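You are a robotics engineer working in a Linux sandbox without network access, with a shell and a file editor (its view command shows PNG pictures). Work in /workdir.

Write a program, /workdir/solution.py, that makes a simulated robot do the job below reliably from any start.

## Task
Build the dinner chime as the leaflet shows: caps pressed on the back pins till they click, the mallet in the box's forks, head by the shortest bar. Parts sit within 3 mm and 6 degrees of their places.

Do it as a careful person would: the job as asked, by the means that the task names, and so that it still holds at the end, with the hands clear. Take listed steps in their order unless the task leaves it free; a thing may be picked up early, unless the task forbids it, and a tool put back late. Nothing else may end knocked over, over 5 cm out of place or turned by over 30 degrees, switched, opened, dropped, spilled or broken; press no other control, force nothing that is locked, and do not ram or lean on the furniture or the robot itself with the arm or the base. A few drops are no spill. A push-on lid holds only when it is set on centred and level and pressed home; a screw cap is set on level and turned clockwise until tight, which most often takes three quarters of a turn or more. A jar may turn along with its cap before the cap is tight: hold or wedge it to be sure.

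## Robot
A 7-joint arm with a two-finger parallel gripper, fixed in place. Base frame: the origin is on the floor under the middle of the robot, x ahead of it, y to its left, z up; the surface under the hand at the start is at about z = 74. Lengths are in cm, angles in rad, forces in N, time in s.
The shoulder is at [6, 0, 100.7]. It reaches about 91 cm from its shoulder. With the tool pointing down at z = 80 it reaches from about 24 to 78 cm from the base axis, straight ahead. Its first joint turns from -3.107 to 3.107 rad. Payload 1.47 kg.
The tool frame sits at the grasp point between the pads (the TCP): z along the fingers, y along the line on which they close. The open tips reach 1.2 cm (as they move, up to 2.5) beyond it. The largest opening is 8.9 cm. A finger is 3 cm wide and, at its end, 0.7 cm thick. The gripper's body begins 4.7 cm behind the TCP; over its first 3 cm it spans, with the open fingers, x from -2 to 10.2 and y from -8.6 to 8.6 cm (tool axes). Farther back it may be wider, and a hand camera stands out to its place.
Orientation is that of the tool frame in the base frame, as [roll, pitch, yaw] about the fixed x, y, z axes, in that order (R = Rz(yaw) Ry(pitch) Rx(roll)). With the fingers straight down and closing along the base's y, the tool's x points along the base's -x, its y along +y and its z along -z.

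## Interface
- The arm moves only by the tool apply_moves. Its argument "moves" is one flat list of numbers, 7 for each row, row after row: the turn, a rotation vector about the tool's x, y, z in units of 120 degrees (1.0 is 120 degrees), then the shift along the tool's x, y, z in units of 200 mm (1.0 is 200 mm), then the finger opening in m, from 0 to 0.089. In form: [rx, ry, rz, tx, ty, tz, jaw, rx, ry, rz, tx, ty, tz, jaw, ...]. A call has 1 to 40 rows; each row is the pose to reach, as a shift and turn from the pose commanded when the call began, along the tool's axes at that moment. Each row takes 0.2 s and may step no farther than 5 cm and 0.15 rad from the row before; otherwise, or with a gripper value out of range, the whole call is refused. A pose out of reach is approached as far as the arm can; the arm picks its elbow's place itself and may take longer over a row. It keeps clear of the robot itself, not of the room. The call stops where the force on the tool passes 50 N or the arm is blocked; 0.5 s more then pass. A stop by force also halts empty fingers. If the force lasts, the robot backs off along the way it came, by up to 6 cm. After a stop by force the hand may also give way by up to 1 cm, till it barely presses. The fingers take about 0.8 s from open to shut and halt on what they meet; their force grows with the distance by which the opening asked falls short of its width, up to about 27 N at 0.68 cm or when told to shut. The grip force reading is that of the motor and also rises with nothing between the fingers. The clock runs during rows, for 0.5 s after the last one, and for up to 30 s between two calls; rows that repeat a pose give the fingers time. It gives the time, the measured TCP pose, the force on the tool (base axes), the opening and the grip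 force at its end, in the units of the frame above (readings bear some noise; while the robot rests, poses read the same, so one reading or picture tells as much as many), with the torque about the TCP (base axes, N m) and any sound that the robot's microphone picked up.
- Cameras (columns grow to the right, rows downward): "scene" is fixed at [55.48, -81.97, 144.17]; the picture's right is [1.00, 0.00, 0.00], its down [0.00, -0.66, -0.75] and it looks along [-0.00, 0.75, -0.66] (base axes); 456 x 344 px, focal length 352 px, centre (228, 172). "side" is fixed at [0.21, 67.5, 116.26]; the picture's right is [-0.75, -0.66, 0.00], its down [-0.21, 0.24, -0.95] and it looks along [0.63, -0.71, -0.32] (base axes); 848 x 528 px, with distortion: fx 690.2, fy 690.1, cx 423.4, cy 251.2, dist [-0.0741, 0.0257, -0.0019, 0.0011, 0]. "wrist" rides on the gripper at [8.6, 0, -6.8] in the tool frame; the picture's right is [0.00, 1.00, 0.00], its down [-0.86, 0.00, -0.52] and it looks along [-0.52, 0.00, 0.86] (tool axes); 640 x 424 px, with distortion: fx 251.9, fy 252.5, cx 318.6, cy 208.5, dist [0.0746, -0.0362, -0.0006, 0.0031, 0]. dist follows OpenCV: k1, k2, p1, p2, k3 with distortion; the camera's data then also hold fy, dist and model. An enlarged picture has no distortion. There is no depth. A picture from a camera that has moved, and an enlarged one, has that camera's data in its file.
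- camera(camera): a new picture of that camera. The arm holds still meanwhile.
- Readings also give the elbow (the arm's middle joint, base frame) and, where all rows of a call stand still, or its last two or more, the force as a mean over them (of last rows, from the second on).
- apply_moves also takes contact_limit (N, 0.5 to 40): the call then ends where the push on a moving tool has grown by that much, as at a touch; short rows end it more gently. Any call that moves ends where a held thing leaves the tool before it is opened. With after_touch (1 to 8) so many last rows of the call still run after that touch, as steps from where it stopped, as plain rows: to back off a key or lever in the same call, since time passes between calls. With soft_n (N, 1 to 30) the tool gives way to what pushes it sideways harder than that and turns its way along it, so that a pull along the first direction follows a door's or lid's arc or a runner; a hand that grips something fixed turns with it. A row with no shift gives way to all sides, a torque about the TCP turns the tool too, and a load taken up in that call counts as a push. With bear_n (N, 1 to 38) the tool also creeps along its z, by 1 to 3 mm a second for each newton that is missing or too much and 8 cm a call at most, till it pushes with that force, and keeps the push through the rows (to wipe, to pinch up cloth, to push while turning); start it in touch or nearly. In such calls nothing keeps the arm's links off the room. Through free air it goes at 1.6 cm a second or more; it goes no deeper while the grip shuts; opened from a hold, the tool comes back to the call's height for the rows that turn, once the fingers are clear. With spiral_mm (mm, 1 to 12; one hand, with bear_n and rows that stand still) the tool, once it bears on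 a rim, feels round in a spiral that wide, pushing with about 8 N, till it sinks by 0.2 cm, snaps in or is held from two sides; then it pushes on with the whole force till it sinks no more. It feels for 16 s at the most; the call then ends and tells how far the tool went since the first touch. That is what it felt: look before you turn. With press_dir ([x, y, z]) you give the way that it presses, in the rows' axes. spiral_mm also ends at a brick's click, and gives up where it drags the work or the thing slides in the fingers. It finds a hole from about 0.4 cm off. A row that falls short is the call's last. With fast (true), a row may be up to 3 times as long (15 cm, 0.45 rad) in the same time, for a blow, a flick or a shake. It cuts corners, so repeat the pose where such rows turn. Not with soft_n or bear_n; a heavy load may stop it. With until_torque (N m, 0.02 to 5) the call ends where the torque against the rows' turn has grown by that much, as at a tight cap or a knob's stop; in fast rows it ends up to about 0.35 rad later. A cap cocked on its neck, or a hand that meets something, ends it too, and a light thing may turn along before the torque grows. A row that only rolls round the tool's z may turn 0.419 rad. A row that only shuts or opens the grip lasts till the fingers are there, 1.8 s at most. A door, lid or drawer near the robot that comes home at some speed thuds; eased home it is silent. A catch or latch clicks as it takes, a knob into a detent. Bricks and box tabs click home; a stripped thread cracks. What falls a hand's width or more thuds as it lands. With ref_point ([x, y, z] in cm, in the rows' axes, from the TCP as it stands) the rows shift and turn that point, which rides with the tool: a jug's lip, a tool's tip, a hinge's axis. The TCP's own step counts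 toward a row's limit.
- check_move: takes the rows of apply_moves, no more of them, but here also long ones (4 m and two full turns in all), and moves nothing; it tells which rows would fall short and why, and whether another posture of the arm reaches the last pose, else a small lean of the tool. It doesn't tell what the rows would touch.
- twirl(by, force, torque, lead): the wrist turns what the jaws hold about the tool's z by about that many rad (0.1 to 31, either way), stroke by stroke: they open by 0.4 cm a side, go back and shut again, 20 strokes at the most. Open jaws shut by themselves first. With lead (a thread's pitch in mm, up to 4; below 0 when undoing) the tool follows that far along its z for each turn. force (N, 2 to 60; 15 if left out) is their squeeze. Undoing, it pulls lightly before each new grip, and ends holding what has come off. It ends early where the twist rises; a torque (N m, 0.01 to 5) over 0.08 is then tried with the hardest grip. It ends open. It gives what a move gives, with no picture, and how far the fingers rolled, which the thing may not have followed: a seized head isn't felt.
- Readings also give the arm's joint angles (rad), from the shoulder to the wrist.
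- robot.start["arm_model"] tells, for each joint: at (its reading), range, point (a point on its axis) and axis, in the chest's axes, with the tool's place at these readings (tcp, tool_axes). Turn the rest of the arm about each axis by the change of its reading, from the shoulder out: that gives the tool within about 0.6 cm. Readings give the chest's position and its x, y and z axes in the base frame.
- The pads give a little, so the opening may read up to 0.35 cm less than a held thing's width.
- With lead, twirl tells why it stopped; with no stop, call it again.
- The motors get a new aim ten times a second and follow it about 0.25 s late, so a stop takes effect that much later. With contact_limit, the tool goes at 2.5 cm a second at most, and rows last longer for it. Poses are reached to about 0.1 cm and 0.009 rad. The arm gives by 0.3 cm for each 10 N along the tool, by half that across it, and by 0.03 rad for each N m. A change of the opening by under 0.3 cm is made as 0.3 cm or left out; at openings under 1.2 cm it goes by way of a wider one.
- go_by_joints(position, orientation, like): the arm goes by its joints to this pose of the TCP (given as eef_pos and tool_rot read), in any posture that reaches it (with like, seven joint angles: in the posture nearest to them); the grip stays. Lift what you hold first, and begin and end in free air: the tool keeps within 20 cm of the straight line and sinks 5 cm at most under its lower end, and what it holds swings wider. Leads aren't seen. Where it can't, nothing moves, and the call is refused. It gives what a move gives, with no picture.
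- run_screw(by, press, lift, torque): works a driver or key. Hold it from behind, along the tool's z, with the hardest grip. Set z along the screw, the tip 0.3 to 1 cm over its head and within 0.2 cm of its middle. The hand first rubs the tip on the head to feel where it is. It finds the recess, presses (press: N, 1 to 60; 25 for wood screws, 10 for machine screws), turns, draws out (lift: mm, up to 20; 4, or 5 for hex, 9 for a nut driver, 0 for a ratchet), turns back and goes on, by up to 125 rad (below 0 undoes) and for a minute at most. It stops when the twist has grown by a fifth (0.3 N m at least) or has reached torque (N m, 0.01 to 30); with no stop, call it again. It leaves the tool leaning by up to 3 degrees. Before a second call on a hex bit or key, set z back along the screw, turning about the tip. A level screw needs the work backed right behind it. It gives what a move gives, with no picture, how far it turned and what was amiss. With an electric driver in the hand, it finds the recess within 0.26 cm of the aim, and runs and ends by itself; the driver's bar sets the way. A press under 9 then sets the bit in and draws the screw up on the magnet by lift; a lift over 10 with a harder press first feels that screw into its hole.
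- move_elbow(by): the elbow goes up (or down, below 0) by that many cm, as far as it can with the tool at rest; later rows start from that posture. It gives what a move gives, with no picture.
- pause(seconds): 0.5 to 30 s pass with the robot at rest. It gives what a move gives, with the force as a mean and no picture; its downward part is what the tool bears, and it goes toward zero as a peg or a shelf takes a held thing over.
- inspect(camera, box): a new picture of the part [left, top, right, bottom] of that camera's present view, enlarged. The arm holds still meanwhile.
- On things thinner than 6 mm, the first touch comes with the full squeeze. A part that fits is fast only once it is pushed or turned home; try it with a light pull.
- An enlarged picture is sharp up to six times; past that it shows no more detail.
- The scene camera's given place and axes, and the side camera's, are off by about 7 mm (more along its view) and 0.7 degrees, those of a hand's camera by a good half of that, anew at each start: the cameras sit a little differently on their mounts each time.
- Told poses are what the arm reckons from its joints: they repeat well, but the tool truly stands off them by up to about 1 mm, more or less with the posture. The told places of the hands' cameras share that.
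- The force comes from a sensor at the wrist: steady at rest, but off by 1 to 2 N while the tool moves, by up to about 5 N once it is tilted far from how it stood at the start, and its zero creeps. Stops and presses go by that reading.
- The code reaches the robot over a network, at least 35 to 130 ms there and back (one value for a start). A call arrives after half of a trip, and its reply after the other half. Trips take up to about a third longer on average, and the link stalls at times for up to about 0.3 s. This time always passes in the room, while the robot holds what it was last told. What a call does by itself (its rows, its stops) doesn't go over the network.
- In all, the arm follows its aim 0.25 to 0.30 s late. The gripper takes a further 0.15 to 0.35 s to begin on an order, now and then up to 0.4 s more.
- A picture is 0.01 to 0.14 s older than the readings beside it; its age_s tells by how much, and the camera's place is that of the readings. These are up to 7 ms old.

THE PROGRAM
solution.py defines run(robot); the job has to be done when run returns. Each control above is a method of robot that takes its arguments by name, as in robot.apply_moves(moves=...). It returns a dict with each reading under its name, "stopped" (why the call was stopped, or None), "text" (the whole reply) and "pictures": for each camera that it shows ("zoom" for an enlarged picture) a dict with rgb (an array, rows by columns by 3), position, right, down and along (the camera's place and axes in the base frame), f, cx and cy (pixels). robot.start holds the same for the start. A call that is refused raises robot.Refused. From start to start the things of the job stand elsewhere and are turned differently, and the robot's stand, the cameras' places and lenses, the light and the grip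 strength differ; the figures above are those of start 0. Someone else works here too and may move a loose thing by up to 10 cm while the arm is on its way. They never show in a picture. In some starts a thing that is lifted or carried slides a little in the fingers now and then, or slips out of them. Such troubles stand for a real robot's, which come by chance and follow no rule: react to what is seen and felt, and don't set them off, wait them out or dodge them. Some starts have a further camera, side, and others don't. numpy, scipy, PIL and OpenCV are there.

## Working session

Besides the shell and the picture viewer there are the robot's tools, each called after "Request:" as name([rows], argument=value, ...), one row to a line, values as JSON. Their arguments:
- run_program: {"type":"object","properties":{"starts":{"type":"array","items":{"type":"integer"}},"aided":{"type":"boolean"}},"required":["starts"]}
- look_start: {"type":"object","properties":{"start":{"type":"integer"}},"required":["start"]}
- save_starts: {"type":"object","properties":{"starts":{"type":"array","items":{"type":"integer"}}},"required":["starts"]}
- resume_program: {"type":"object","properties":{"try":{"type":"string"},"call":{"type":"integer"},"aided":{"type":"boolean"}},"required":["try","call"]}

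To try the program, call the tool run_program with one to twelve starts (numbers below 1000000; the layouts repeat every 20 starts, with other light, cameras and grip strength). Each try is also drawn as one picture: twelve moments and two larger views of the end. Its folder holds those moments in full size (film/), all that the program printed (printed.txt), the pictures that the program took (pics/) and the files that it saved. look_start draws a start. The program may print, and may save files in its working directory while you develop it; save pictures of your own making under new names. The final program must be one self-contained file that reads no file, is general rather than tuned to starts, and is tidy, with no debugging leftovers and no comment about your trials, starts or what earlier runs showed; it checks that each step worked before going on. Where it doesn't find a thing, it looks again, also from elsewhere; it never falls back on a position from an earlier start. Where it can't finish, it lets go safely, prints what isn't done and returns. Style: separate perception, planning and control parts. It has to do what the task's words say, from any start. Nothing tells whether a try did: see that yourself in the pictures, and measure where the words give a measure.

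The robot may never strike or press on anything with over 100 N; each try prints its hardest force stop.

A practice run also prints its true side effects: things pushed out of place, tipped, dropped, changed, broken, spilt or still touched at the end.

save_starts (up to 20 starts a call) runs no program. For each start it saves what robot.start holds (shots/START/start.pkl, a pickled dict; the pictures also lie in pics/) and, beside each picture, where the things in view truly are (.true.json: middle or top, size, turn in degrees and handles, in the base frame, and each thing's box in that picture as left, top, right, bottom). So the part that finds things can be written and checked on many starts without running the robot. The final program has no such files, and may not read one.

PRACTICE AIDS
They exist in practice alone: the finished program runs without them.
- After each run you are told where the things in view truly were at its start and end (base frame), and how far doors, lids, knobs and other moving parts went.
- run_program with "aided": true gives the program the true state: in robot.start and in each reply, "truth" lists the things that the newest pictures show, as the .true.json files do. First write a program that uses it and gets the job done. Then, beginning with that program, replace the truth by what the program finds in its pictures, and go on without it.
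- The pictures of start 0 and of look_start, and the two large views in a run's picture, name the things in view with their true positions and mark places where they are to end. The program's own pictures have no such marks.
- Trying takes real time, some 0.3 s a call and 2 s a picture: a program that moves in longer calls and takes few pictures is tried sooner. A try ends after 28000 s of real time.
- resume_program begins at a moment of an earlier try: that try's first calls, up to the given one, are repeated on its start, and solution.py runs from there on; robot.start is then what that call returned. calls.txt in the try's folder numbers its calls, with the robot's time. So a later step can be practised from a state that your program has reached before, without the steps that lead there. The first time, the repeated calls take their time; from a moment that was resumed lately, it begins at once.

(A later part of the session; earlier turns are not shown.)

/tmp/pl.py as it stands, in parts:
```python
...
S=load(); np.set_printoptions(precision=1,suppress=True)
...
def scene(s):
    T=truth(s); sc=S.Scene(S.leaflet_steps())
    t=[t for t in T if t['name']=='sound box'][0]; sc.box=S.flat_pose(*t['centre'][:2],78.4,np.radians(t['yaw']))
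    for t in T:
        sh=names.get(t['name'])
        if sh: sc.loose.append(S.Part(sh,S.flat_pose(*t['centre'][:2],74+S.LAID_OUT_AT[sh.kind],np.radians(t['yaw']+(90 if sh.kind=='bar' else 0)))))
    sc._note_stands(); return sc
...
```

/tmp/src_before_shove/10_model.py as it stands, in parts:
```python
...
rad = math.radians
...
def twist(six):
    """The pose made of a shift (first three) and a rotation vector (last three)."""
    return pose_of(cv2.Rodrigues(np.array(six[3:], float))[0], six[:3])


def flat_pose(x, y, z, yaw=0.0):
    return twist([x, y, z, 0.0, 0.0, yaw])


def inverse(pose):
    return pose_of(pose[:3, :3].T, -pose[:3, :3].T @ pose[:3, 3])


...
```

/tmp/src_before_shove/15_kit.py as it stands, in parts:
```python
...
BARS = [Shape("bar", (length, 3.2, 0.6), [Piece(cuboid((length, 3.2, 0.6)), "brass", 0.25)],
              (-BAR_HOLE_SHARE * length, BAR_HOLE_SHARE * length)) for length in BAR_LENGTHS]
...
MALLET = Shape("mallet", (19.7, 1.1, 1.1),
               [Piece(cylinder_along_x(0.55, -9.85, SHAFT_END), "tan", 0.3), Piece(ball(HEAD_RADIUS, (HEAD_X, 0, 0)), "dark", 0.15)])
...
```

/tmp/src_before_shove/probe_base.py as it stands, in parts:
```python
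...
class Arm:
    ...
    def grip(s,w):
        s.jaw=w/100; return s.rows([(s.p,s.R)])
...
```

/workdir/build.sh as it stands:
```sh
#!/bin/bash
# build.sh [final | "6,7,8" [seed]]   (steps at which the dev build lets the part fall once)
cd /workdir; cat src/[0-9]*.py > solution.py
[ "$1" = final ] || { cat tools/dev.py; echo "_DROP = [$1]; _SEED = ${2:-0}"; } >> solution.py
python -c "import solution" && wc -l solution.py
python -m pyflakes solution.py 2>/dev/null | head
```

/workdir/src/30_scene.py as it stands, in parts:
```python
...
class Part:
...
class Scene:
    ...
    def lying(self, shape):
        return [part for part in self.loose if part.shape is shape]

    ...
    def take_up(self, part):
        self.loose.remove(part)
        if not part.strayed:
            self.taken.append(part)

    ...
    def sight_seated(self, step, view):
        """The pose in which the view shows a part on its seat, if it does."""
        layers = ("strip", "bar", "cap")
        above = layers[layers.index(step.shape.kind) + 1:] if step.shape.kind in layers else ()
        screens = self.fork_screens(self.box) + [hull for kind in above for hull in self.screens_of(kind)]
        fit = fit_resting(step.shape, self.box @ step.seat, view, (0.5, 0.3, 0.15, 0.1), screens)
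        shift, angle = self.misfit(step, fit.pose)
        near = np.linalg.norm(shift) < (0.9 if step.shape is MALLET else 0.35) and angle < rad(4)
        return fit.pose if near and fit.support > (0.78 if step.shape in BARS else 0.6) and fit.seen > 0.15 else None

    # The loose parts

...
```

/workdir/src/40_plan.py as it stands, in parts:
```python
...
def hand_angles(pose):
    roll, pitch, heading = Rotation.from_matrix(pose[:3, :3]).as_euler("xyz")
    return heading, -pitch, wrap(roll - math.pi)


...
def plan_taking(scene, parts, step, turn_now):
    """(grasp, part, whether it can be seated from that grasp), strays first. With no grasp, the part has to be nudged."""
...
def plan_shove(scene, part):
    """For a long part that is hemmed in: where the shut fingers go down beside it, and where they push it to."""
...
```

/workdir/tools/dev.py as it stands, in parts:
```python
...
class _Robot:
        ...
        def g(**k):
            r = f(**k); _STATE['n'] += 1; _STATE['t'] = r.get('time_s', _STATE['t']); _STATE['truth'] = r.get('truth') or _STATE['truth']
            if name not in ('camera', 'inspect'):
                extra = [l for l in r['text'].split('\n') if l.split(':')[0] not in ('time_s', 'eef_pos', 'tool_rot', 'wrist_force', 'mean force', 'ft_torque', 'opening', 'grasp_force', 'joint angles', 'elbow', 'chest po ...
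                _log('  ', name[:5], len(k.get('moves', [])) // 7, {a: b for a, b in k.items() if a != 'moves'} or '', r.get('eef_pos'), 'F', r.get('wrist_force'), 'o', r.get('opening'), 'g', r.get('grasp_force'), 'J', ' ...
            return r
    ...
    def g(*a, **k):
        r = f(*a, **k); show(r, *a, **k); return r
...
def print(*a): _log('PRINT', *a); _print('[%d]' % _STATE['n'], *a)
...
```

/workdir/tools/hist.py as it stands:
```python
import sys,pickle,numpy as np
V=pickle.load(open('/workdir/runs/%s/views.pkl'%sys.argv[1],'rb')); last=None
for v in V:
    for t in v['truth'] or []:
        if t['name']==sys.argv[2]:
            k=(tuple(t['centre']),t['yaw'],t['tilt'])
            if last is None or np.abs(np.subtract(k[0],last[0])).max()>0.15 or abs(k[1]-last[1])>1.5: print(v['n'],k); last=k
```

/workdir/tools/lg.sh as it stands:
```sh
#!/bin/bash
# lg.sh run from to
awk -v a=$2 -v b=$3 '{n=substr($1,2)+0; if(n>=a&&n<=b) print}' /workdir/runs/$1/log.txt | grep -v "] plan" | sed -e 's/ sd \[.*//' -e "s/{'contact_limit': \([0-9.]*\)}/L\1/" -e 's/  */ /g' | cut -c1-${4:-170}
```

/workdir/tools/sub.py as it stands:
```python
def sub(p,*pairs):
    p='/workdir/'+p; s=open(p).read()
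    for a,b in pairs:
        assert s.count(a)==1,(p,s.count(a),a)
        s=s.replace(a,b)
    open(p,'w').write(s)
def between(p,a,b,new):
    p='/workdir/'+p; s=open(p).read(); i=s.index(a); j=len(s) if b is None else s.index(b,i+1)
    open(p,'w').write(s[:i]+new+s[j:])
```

```bash
cd /workdir && cat > /tmp/sv.py <<'EOF'
import sys; sys.path.insert(0,'/tmp')
from pl import *
rng=np.random.default_rng(0)
for s in (0,2,7,15):
  for name,k,loc,roll in (('bridge',4,(-5.6,1.5,1.9),0),('beside',4,(0.6,1.5,1.3),0),('wedged',5,(0.2,1.5,1.62),14),('ontop',5,(-2.0,1.5,1.9),0)):
    sc=scene(s)
    for st in sc.wanted[:k+1]:
        p=sc.lying(st.shape)[0]; sc.take_up(p); sc.done.append(st)
    st=sc.done.pop()
    pose=sc.box@S.flat_pose(*loc,np.pi/2 if name!='ontop' else 0.1)@S.twist([0,0,0,np.radians(roll),0,0])
    part=S.Part(st.shape,pose,strayed=True); sc.loose.append(part)
    t0=time.time(); g,p,ready=S.plan_taking(sc,[part],st,0.); t1=time.time(); r=S.plan_shove(sc,part); t2=time.time()
    B=S.inverse(sc.box)
    print(s,name,'grasp',g and ('c%.1f'%g.cost,g.grip[:3,3],ready),'%.1fs'%(t1-t0),'shove',r and ((B@r[0])[:3,3],(B@r[1])[:3,3],np.degrees(S.hand_angles(B@r[0]))),'%.1fs'%(t2-t1))
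EOF
python /tmp/sv.py
```

```text
0 bridge grasp ('c8.0', array([ 0. , -0. ,  2.3]), True) 1.3s shove (array([-5.6, 10.4,  4. ]), array([-5.6,  6.1,  4. ]), array([90., 15.,  0.])) 2.4s
0 beside grasp None 1.3s shove (array([ 0.6, -7.8,  3.7]), array([ 0.6, -3.5,  3.7]), array([90., -0.,  0.])) 2.4s
0 wedged grasp None 1.5s shove (array([2.8, 1.5, 4.2]), array([-0.7,  1.5,  4.2]), array([90., -0.,  0.])) 2.4s
0 ontop grasp ('c2.5', array([-0.1,  0. ,  2.5]), True) 0.4s shove (array([6.3, 2.3, 4.3]), array([2. , 1.9, 4.3]), array([ 5.7, -0. ,  0. ])) 2.5s
2 bridge grasp ('c8.1', array([0. , 0. , 2.3]), True) 2.0s shove (array([-5.6, 10.4,  4. ]), array([-5.6,  6.1,  4. ]), array([90., 15.,  0.])) 2.4s
2 beside grasp None 1.9s shove (array([ 0.6, -7.8,  3.7]), array([ 0.6, -3.5,  3.7]), array([90., -0.,  0.])) 2.5s
2 wedged grasp None 1.8s shove (array([2.8, 1.5, 4.2]), array([-0.7,  1.5,  4.2]), array([90., -0.,  0.])) 2.5s
2 ontop grasp ('c2.5', array([-0.1, -0. ,  2.5]), True) 0.4s shove (array([6.3, 2.3, 4.3]), array([2. , 1.9, 4.3]), array([ 5.7, -0. ,  0. ])) 2.5s
7 bridge grasp ('c8.2', array([0. , 0. , 2.3]), True) 2.8s shove (array([-5.6, -7.8,  3.7]), array([-5.6, -3.5,  3.7]), array([90., -0.,  0.])) 2.4s
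7 beside grasp None 3.1s shove (array([ 0.6, 10.8,  3.7]), array([0.6, 6.5, 3.7]), array([90., -0.,  0.])) 2.5s
7 wedged grasp None 3.1s shove (array([2.8, 1.5, 4.2]), array([-0.7,  1.5,  4.2]), array([90., -0.,  0.])) 2.5s
7 ontop grasp ('c2.8', array([0.1, 0. , 2.5]), True) 0.2s shove (array([5.5, 2.2, 4.3]), array([1.2, 1.8, 4.3]), array([95.7, -0. ,  0. ])) 2.3s
15 bridge grasp ('c8.1', array([0. , 0. , 2.3]), True) 1.2s shove (array([-5.6, 10.8,  3.7]), array([-5.6,  6.5,  3.7]), array([90., -0.,  0.])) 2.2s
15 beside grasp None 1.7s shove (array([ 0.6, -7.8,  3.7]), array([ 0.6, -3.5,  3.7]), array([90., -0.,  0.])) 2.4s
15 wedged grasp None 2.0s shove (array([2.8, 1.5, 4.2]), array([-0.7,  1.5,  4.2]), array([90., -0.,  0.])) 2.4s
15 ontop grasp ('c2.5', array([-0.1,  0. ,  2.5]), True) 0.4s shove (array([6.3, 2.3, 4.3]), array([2. , 1.9, 4.3]), array([ 5.7, -0. ,  0. ])) 2.7s
```

Request:
run_program(starts=[100,102,107,135], aided=true)

```text
start 100: the program ran to its end; ended at 597 s after 372 calls; force stops 0; side effects: none; picture: runs/023_start100/film.png
truly, at the start (base frame, cm): sound box middle [64.3, -3.7, 77.5], turned -90.0 degrees; cushion strip middle [58.9, -26.3, 74.5], turned -1.0 degrees; cushion strip middle [57.3, -30.5, 74.5], turned 2.0 degrees; longest chime bar middle [62.1, 25.1, 75.7], turned -120.0 degrees; long chime bar middle [67.8, 34.8, 75.7], turned -120.0 degrees; short chime bar middle [59.3, 20.3, 75.7], turned -120.0 degrees; shortest chime bar middle [64.9, 29.9, 75.7], turned -120.0 degrees; mallet middle [50.5, -45.8, 76.5], turned 1.0 degrees; pin cap middle [45.4, -39.8, 74.8], turned -58.0 degrees; pin cap middle [52.0, -36.1, 74.8], turned -107.0 degrees; pin cap middle [56.2, -36.5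, 74.8], turned -64.0 degrees; pin cap middle [73.5, -44.1, 74.8], turned 99.0 degrees; bar rest middle [63.5, 27.5, 74.7], turned -120.0 degrees
truly, at the end (base frame, cm): sound box middle [64.3, -3.7, 77.5], turned -90.0 degrees; cushion strip middle [61.4, -3.8, 78.9], turned 95.0 degrees; cushion strip middle [70.3, -3.8, 78.9], turned 84.0 degrees; longest chime bar middle [65.9, 4.6, 79.7], turned -90.0 degrees; long chime bar middle [65.9, -0.9, 79.7], turned 90.0 degrees; short chime bar middle [65.9, -6.5, 79.7], turned -90.0 degrees; shortest chime bar middle [65.9, -12.1, 79.7], turned -90.0 degrees; mallet middle [53.5, -3.7, 80.3], turned -90.0 degrees; pin cap middle [70.0, -6.5, 81.0], turned -24.0 degrees; pin cap middle [71.1, 4.7, 81.0], turned -76.0 degrees; pin cap middle [70.5, -0.9, 81.0], turned -37.0 degrees; pin cap middle [69.4, -12.1, 81.0], turned 106.0 degrees; bar rest middle [63.5, 27.5, 74.7], turned -120.0 degrees; leaflet middle [94.4, -19.2, 87.3], turned -83.0 degrees
[84] long bar: a bar slipped out of the fingers
[125] short bar: a bar slipped out of the fingers
[228] shortest bar: a bar slipped out of the fingers
[372] The dinner chime is built.
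t 597 calls 372 done 11

start 102: the program ran to its end; ended at 847 s after 545 calls; force stops 0; side effects: none; picture: runs/023_start102/film.png
truly, at the start (base frame, cm): sound box middle [52.3, -40.4, 77.5], turned -144.0 degrees; cushion strip middle [41.8, -71.9, 74.5], turned -135.0 degrees; cushion strip middle [33.3, -57.7, 74.5], turned -47.0 degrees; longest chime bar middle [71.2, -20.4, 75.7], turned -141.0 degrees; long chime bar middle [79.9, -13.3, 75.7], turned -141.0 degrees; short chime bar middle [66.9, -23.9, 75.7], turned -141.0 degrees; shortest chime bar middle [75.5, -16.8, 75.7], turned -141.0 degrees; mallet middle [27.6, -67.0, 76.5], turned -55.0 degrees; pin cap middle [24.1, -33.1, 74.8], turned -16.0 degrees; pin cap middle [28.7, -37.0, 74.8], turned -161.0 degrees; pin cap middle [34.5, -65.6, 74.8], turned 96.0 degrees; pin cap middle [42.1, -57.5, 74.8], turned 74.0 degrees; bar rest middle [73.4, -18.6, 74.7], turned -141.0 degrees
truly, at the end (base frame, cm): sound box middle [51.6, -40.9, 77.5], turned -144.0 degrees; cushion strip middle [49.9, -38.5, 78.9], turned -138.0 degrees; cushion strip middle [55.1, -45.6, 78.9], turned 31.0 degrees; longest chime bar middle [59.2, -37.1, 79.7], turned -144.0 degrees; long chime bar middle [54.7, -40.4, 79.7], turned -144.0 degrees; short chime bar middle [50.3, -43.8, 79.7], turned -144.0 degrees; shortest chime bar middle [45.7, -47.0, 79.7], turned 36.0 degrees; mallet middle [45.1, -32.1, 80.3], turned -144.0 degrees; pin cap middle [47.8, -50.0, 81.0], turned -11.0 degrees; pin cap middle [57.5, -44.2, 81.0], turned -141.0 degrees; pin cap middle [62.4, -41.4, 81.0], turned 131.0 degrees; pin cap middle [52.7, -47.1, 81.0], turned 80.0 degrees; bar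 rest middle [73.5, -18.6, 74.7], turned -141.0 degrees; leaflet middle [69.1, -66.2, 87.3], turned -126.0 degrees
[176] long bar: a bar slipped out of the fingers
[262] short bar: a bar slipped out of the fingers
[370] shortest bar: a bar slipped out of the fingers
[545] Not seen in place: cap of the short bar
t 846 calls 545 done 11

start 107: the program ran to its end; ended at 780 s after 488 calls; force stops 0; side effects: none; picture: runs/023_start107/film.png
truly, at the start (base frame, cm): sound box middle [66.5, 6.6, 77.5], turned -176.0 degrees; cushion strip middle [43.9, 5.0, 74.5], turned 78.0 degrees; cushion strip middle [61.9, -10.3, 74.5], turned 1.0 degrees; longest chime bar middle [57.9, 36.5, 75.7], turned -109.0 degrees; long chime bar middle [61.6, 47.1, 75.7], turned -109.0 degrees; short chime bar middle [56.1, 31.2, 75.7], turned -109.0 degrees; shortest chime bar middle [59.7, 41.8, 75.7], turned -109.0 degrees; mallet middle [52.9, -27.7, 76.5], turned 21.0 degrees; pin cap middle [55.3, -14.6, 74.8], turned -124.0 degrees; pin cap middle [70.2, -17.4, 74.8], turned -85.0 degrees; pin cap middle [75.8, -13.6, 74.8], turned -72.0 degrees; pin cap middle [65.8, -23.2, 74.8], turned 24.0 degrees; mallet holder middle [52.6, -27.8, 75.6], turned 21.0 degrees
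truly, at the end (base frame, cm): sound box middle [65.5, 11.8, 77.5], turned -177.0 degrees; cushion strip middle [65.8, 5.9, 78.9], turned -2.0 degrees; cushion strip middle [65.3, 14.7, 78.9], turned 9.0 degrees; longest chime bar middle [73.9, 10.8, 79.7], turned -177.0 degrees; long chime bar middle [68.3, 10.4, 79.7], turned -177.0 degrees; short chime bar middle [62.7, 10.1, 79.7], turned -177.0 degrees; shortest chime bar middle [57.3, 9.9, 79.7], turned 3.0 degrees; mallet middle [65.0, 22.7, 80.3], turned -177.0 degrees; pin cap middle [57.4, 6.2, 81.0], turned -101.0 degrees; pin cap middle [63.0, 6.0, 81.0], turned -57.0 degrees; pin cap middle [68.6, 5.8, 81.0], turned -59.0 degrees; pin cap middle [74.3, 5.5, 81.0], turned -38.0 degrees; bar rest middle [58.8, 39.1, 74.7], turned -109.0 degrees; leaflet middle [95.0, 20.2, 87.3], turned -95.0 degrees
[88] long bar: a bar slipped out of the fingers
[129] short bar: a bar slipped out of the fingers
[170] shortest bar: a bar slipped out of the fingers
[488] The dinner chime is built.
t 780 calls 488 done 11

start 135: the program ran to its end; ended at 824 s after 521 calls; force stops 0; side effects: none; picture: runs/023_start135/film.png
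truly, at the start (base frame, cm): sound box middle [60.7, -11.3, 77.5], turned -90.0 degrees; cushion strip middle [57.8, -29.2, 74.5], turned 1.0 degrees; cushion strip middle [41.7, -47.4, 74.5], turned -93.0 degrees; longest chime bar middle [60.9, 14.0, 75.7], turned -69.0 degrees; long chime bar middle [56.8, 24.4, 75.7], turned -69.0 degrees; short chime bar middle [62.9, 8.8, 75.7], turned -69.0 degrees; shortest chime bar middle [58.8, 19.2, 75.7], turned -69.0 degrees; mallet middle [66.1, -53.8, 76.5], turned 17.0 degrees; pin cap middle [53.9, -35.5, 74.8], turned 136.0 degrees; pin cap middle [58.3, -43.3, 74.8], turned -116.0 degrees; pin cap middle [68.3, -35.9, 74.8], turned 128.0 degrees; pin cap middle [60.4, -37.3, 74.8], turned -84.0 degrees; bar rest middle [59.8, 16.6, 74.7], turned -69.0 degrees
truly, at the end (base frame, cm): sound box middle [61.0, -12.1, 77.5], turned -92.0 degrees; cushion strip middle [66.9, -12.4, 78.9], turned 82.0 degrees; cushion strip middle [58.1, -12.0, 78.9], turned -86.0 degrees; longest chime bar middle [62.8, -3.8, 79.7], turned -93.0 degrees; long chime bar middle [62.6, -9.4, 79.7], turned -93.0 degrees; short chime bar middle [62.4, -14.9, 79.7], turned -92.0 degrees; shortest chime bar middle [62.1, -20.6, 79.7], turned 87.0 degrees; mallet middle [50.1, -11.6, 80.3], turned -92.0 degrees; pin cap middle [66.5, -15.1, 81.0], turned 159.0 degrees; pin cap middle [67.3, -9.6, 81.0], turned -85.0 degrees; pin cap middle [65.7, -20.7, 81.0], turned 145.0 degrees; pin cap middle [68.0, -4.0, 81.0], turned -2.0 degrees; bar rest middle [59.8, 16.6, 74.7], turned -69.0 degrees; leaflet middle [91.8, 0.9, 87.3], turned -86.0 degrees; mallet holder middle [65.8, -53.8, 75.6], turned 17.0 degrees
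[85] long bar: a bar slipped out of the fingers
[152] short bar: a bar slipped out of the fingers
[261] shortest bar: a bar slipped out of the fingers
[521] The dinner chime is built.
t 823 calls 521 done 11
```

```bash
cd /workdir && for r in 102 107 135; do python tools/hist.py 023_start$r "sound box" 2>&1 | tail -6; done; grep "sight_seated cap" runs/023_start102/log.txt | cut -c1-150; cat /tmp/v.py
```

```text
2 ((52.3, -40.4, 77.5), -144.0, 0)
285 ((51.6, -40.9, 77.5), -144.0, 0)
3 ((66.5, 6.6, 77.5), -176.0, 0)
21 ((65.5, 11.7, 77.5), -176.0, 0)
3 ((60.7, -11.3, 77.5), -90.0, 0)
323 ((60.9, -12.1, 77.5), -92.0, 0)
[541 838s] sight_seated cap (62.42 -41.40 80.98|-0.0 -0.0 0.0) <0.05 -0.01 -0.00|-0.0 -0.0 0.0> sup 0.87 seen 1.00 err 0.49 sd [0.4  0.33 0.2  0.11 0.
[541 838s] sight_seated cap (57.44 -44.13 80.98|-0.0 -0.0 -0.0) <-0.06 0.08 -0.00|-0.0 -0.0 -0.0> sup 0.76 seen 1.00 err 0.65 sd [0.44 0.41 0.2  0.11 
[541 838s] sight_seated cap (52.51 -46.96 80.98|-0.0 0.0 0.0) <-0.13 0.08 -0.00|-0.0 0.0 0.0> sup 0.57 seen 1.00 err 0.60 sd [0.58 0.46 0.2  0.11 0.11
[541 838s] sight_seated cap (47.77 -49.90 80.98|-0.0 0.0 -0.0) <0.00 -0.04 -0.00|-0.0 0.0 -0.0> sup 0.91 seen 1.00 err 0.50 sd [0.38 0.38 0.2  0.11 0.
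[543 841s] sight_seated cap (52.69 -47.06 80.99|-0.0 0.0 0.0) <0.08 -0.02 -0.00|-0.0 0.0 0.0> sup 0.57 seen 1.00 err 0.33 sd [0.51 0.55 0.2  0.11 0.11
[545 846s] sight_seated cap (52.66 -46.93 80.99|-0.0 -0.0 0.0) <0.01 0.09 -0.00|-0.0 -0.0 0.0> sup 0.53 seen 1.00 err 0.55 sd [0.51 0.55 0.2  0.11 0.1
import sys; sys.path.insert(0,'/workdir/tools')
from data import *
import cv2
S=load(); run=sys.argv[1]; ns=[int(a) for a in sys.argv[2:]]
P=run_views(S,run,lambda p:p['n'] in ns); ims=[]
for p in P:
    v=mkview(S,p); im=np.ascontiguousarray(p['rgb'][:,:,::-1]); 
    for size,pose in p['loose']:
        u=v.project(pose[None,:3,3])[0][0]; cv2.circle(im,tuple(int(x) for x in u),2,(255,255,0),-1)
    c=v.project(S.apply(p['box'],[[-13.5,-12.5,0],[13.5,-12.5,0],[13.5,12.5,0],[-13.5,12.5,0]]))[0]
    for u in c: cv2.circle(im,tuple(int(x) for x in u),3,(0,255,255),-1)
    ims.append(im); print(p['n'],p['box'][:3,3])
cv2.imwrite('/workdir/viz/a.png',np.hstack(ims))
```

```bash
cd /workdir && python /tmp/v.py 023_start102 541 545; tools/lg.sh 023_start102 276 286 170 | tail -32
```

```text
541 [ 51.55447004 -40.92595049  78.37029744]
545 [ 51.59568916 -40.82919454  78.3934568 ]
[276 432s] update 276 c2(34.0 -65.5 q0.72) n 7
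[276 432s] follow bar (61.76 -33.10 79.52|-0.0 -0.0 2.0) <-0.04 -0.08 0.00|-0.0 -0.0 2.0> sup 0.57 seen 0.85 err 0.61
[277 434s] apply 8 L6.0 [62.9, -32.31, 84.14] F [0.9, -0.2, -0.1] o 4.48 g 0.0 J -0.5 1.2 -0.3 1.2 0.6 e114 
[278 434s] update 278 n 7
[278 434s] follow bar (61.76 -33.00 79.52|0.0 0.0 1.8) <-0.05 0.02 0.00|0.0 0.0 1.8> sup 0.64 seen 0.78 err 0.65
[279 436s] apply 2 L6.0 [62.87, -32.27, 83.61] F [0.5, -0.3, -0.4] o 4.48 g 0.1 J -0.5 1.2 -0.3 1.1 0.6 e115 
[280 438s] apply 8 L4.0 [62.84, -32.21, 81.44] F [0.6, -0.2, 0.0] o 4.48 g 0.1 J -0.5 1.3 -0.3 1.1 0.6 e114 
[281 439s] apply 1 [62.83, -32.24, 81.52] F [1.1, -0.4, 2.1] o 0.0 g 19.5 J -0.5 1.3 -0.3 1.1 0.6 e114 
[282 441s] apply 1 [62.84, -32.23, 81.4] F [0.7, 0.0, -0.3] o 4.51 g 0.1 J -0.5 1.3 -0.3 1.1 0.6 e114 
[282 441s] -- examine bar [ 61.76 -33. 79.52]
[283 442s] apply 3 [62.82, -32.24, 87.0] F [0.5, -0.1, -0.5] o 4.51 g 0.0 J -0.5 1.3 -0.3 1.2 0.6 e116 
[284 444s] apply 8 [53.26, -38.44, 92.84] F [-0.3, -0.1, -0.5] o 8.88 g 0.1 J -0.2 2.0 0.2 0.5 -0.3 e128 
[286 446s] apply 6 [48.33, -25.07, 92.82] F [-0.1, 0.0, -0.7] o 8.88 g 0.0 J -0.2 2.4 -0.0 0.4 0.0 e130 
```

View /workdir/viz/a.png

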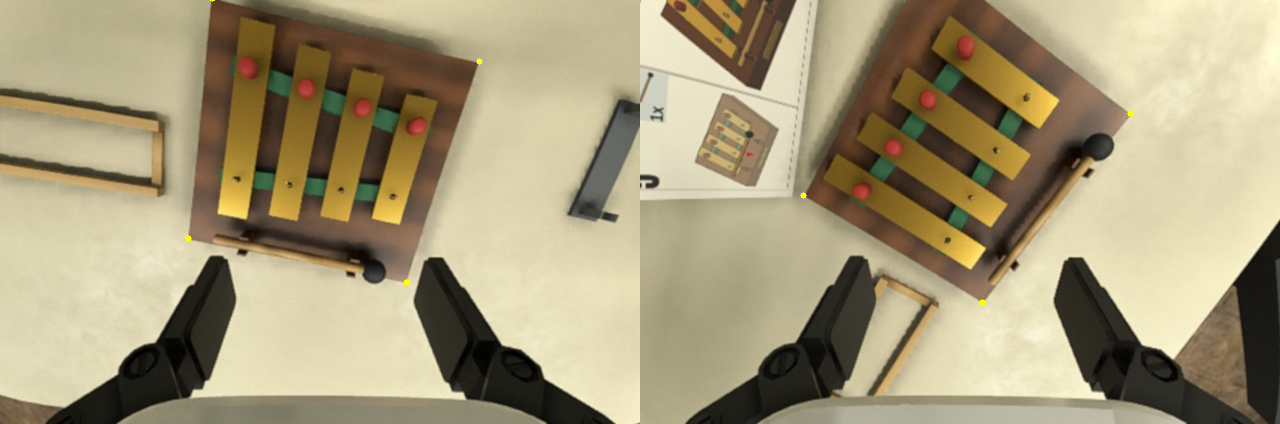

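```bash
cd /workdir && grep -H "sight_seated cap" runs/02[0-3]_*/log.txt | awk '{for(i=1;i<=NF;i++) if($i=="sup" && $(i+1)<0.5) print}' | cut -c1-150; cat > /tmp/ed.py <<'EOF'
import sys; sys.path.insert(0,'tools')
from sub import sub, between
sub('src/30_scene.py',
('''        near = np.linalg.norm(shift) < (0.9 if step.shape is MALLET else 0.35) and angle < rad(4)
        return fit.pose if near and fit.support > (0.78 if step.shape in BARS else 0.6) and fit.seen > 0.15 else None
''','''        near = np.linalg.norm(shift) < (0.9 if step.shape is MALLET else 0.35) and angle < rad(4)
        least_support = {"bar": 0.78, "cap": 0.45}.get(step.shape.kind, 0.6)
        return fit.pose if near and fit.support > least_support and fit.seen > 0.15 else None
'''))
EOF
python /tmp/ed.py && ./build.sh
```

```text
runs/021_start120/log.txt:[270 434s] sight_seated cap (61.63 1.77 81.03|0.0 -0.0 -0.0) <-0.13 0.01 -0.00|0.0 -0.0 -0.0> sup 0.48 seen 1.00 err 0.33 sd
runs/021_start121/log.txt:[242 386s] sight_seated cap (71.46 -13.03 81.00|-0.0 0.0 0.0) <-0.18 -0.34 0.00|-0.0 0.0 0.0> sup 0.26 seen 1.00 err 0.58 sd
runs/021_start121/log.txt:[244 390s] sight_seated cap (71.60 -13.07 80.98|-0.0 0.0 -0.0) <-0.02 -0.31 0.00|-0.0 0.0 -0.0> sup 0.35 seen 1.00 err 0.67 
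runs/021_start121/log.txt:[246 395s] sight_seated cap (71.56 -13.06 81.00|-0.0 0.0 0.0) <-0.05 -0.36 0.00|-0.0 0.0 0.0> sup 0.23 seen 1.00 err 0.44 sd
runs/021_start126/log.txt:[247 399s] sight_seated cap (67.37 -17.25 81.04|-0.0 -0.0 0.0) <0.33 -0.27 -0.00|-0.0 -0.0 0.0> sup 0.28 seen 1.00 err 0.51 
runs/021_start126/log.txt:[249 402s] sight_seated cap (66.93 -17.43 81.06|-0.0 0.0 0.0) <-0.09 -0.41 0.00|-0.0 0.0 0.0> sup 0.31 seen 1.00 err 0.71 sd
runs/021_start126/log.txt:[251 408s] sight_seated cap (66.87 -17.37 81.08|-0.0 0.0 -0.0) <-0.17 -0.36 -0.00|-0.0 0.0 -0.0> sup 0.22 seen 1.00 err 0.54
runs/021_start128/log.txt:[244 382s] sight_seated cap (55.84 -50.14 80.99|-0.0 -0.0 0.0) <-0.03 0.10 -0.00|-0.0 -0.0 0.0> sup 0.49 seen 1.00 err 0.48 
2161 solution.py
```

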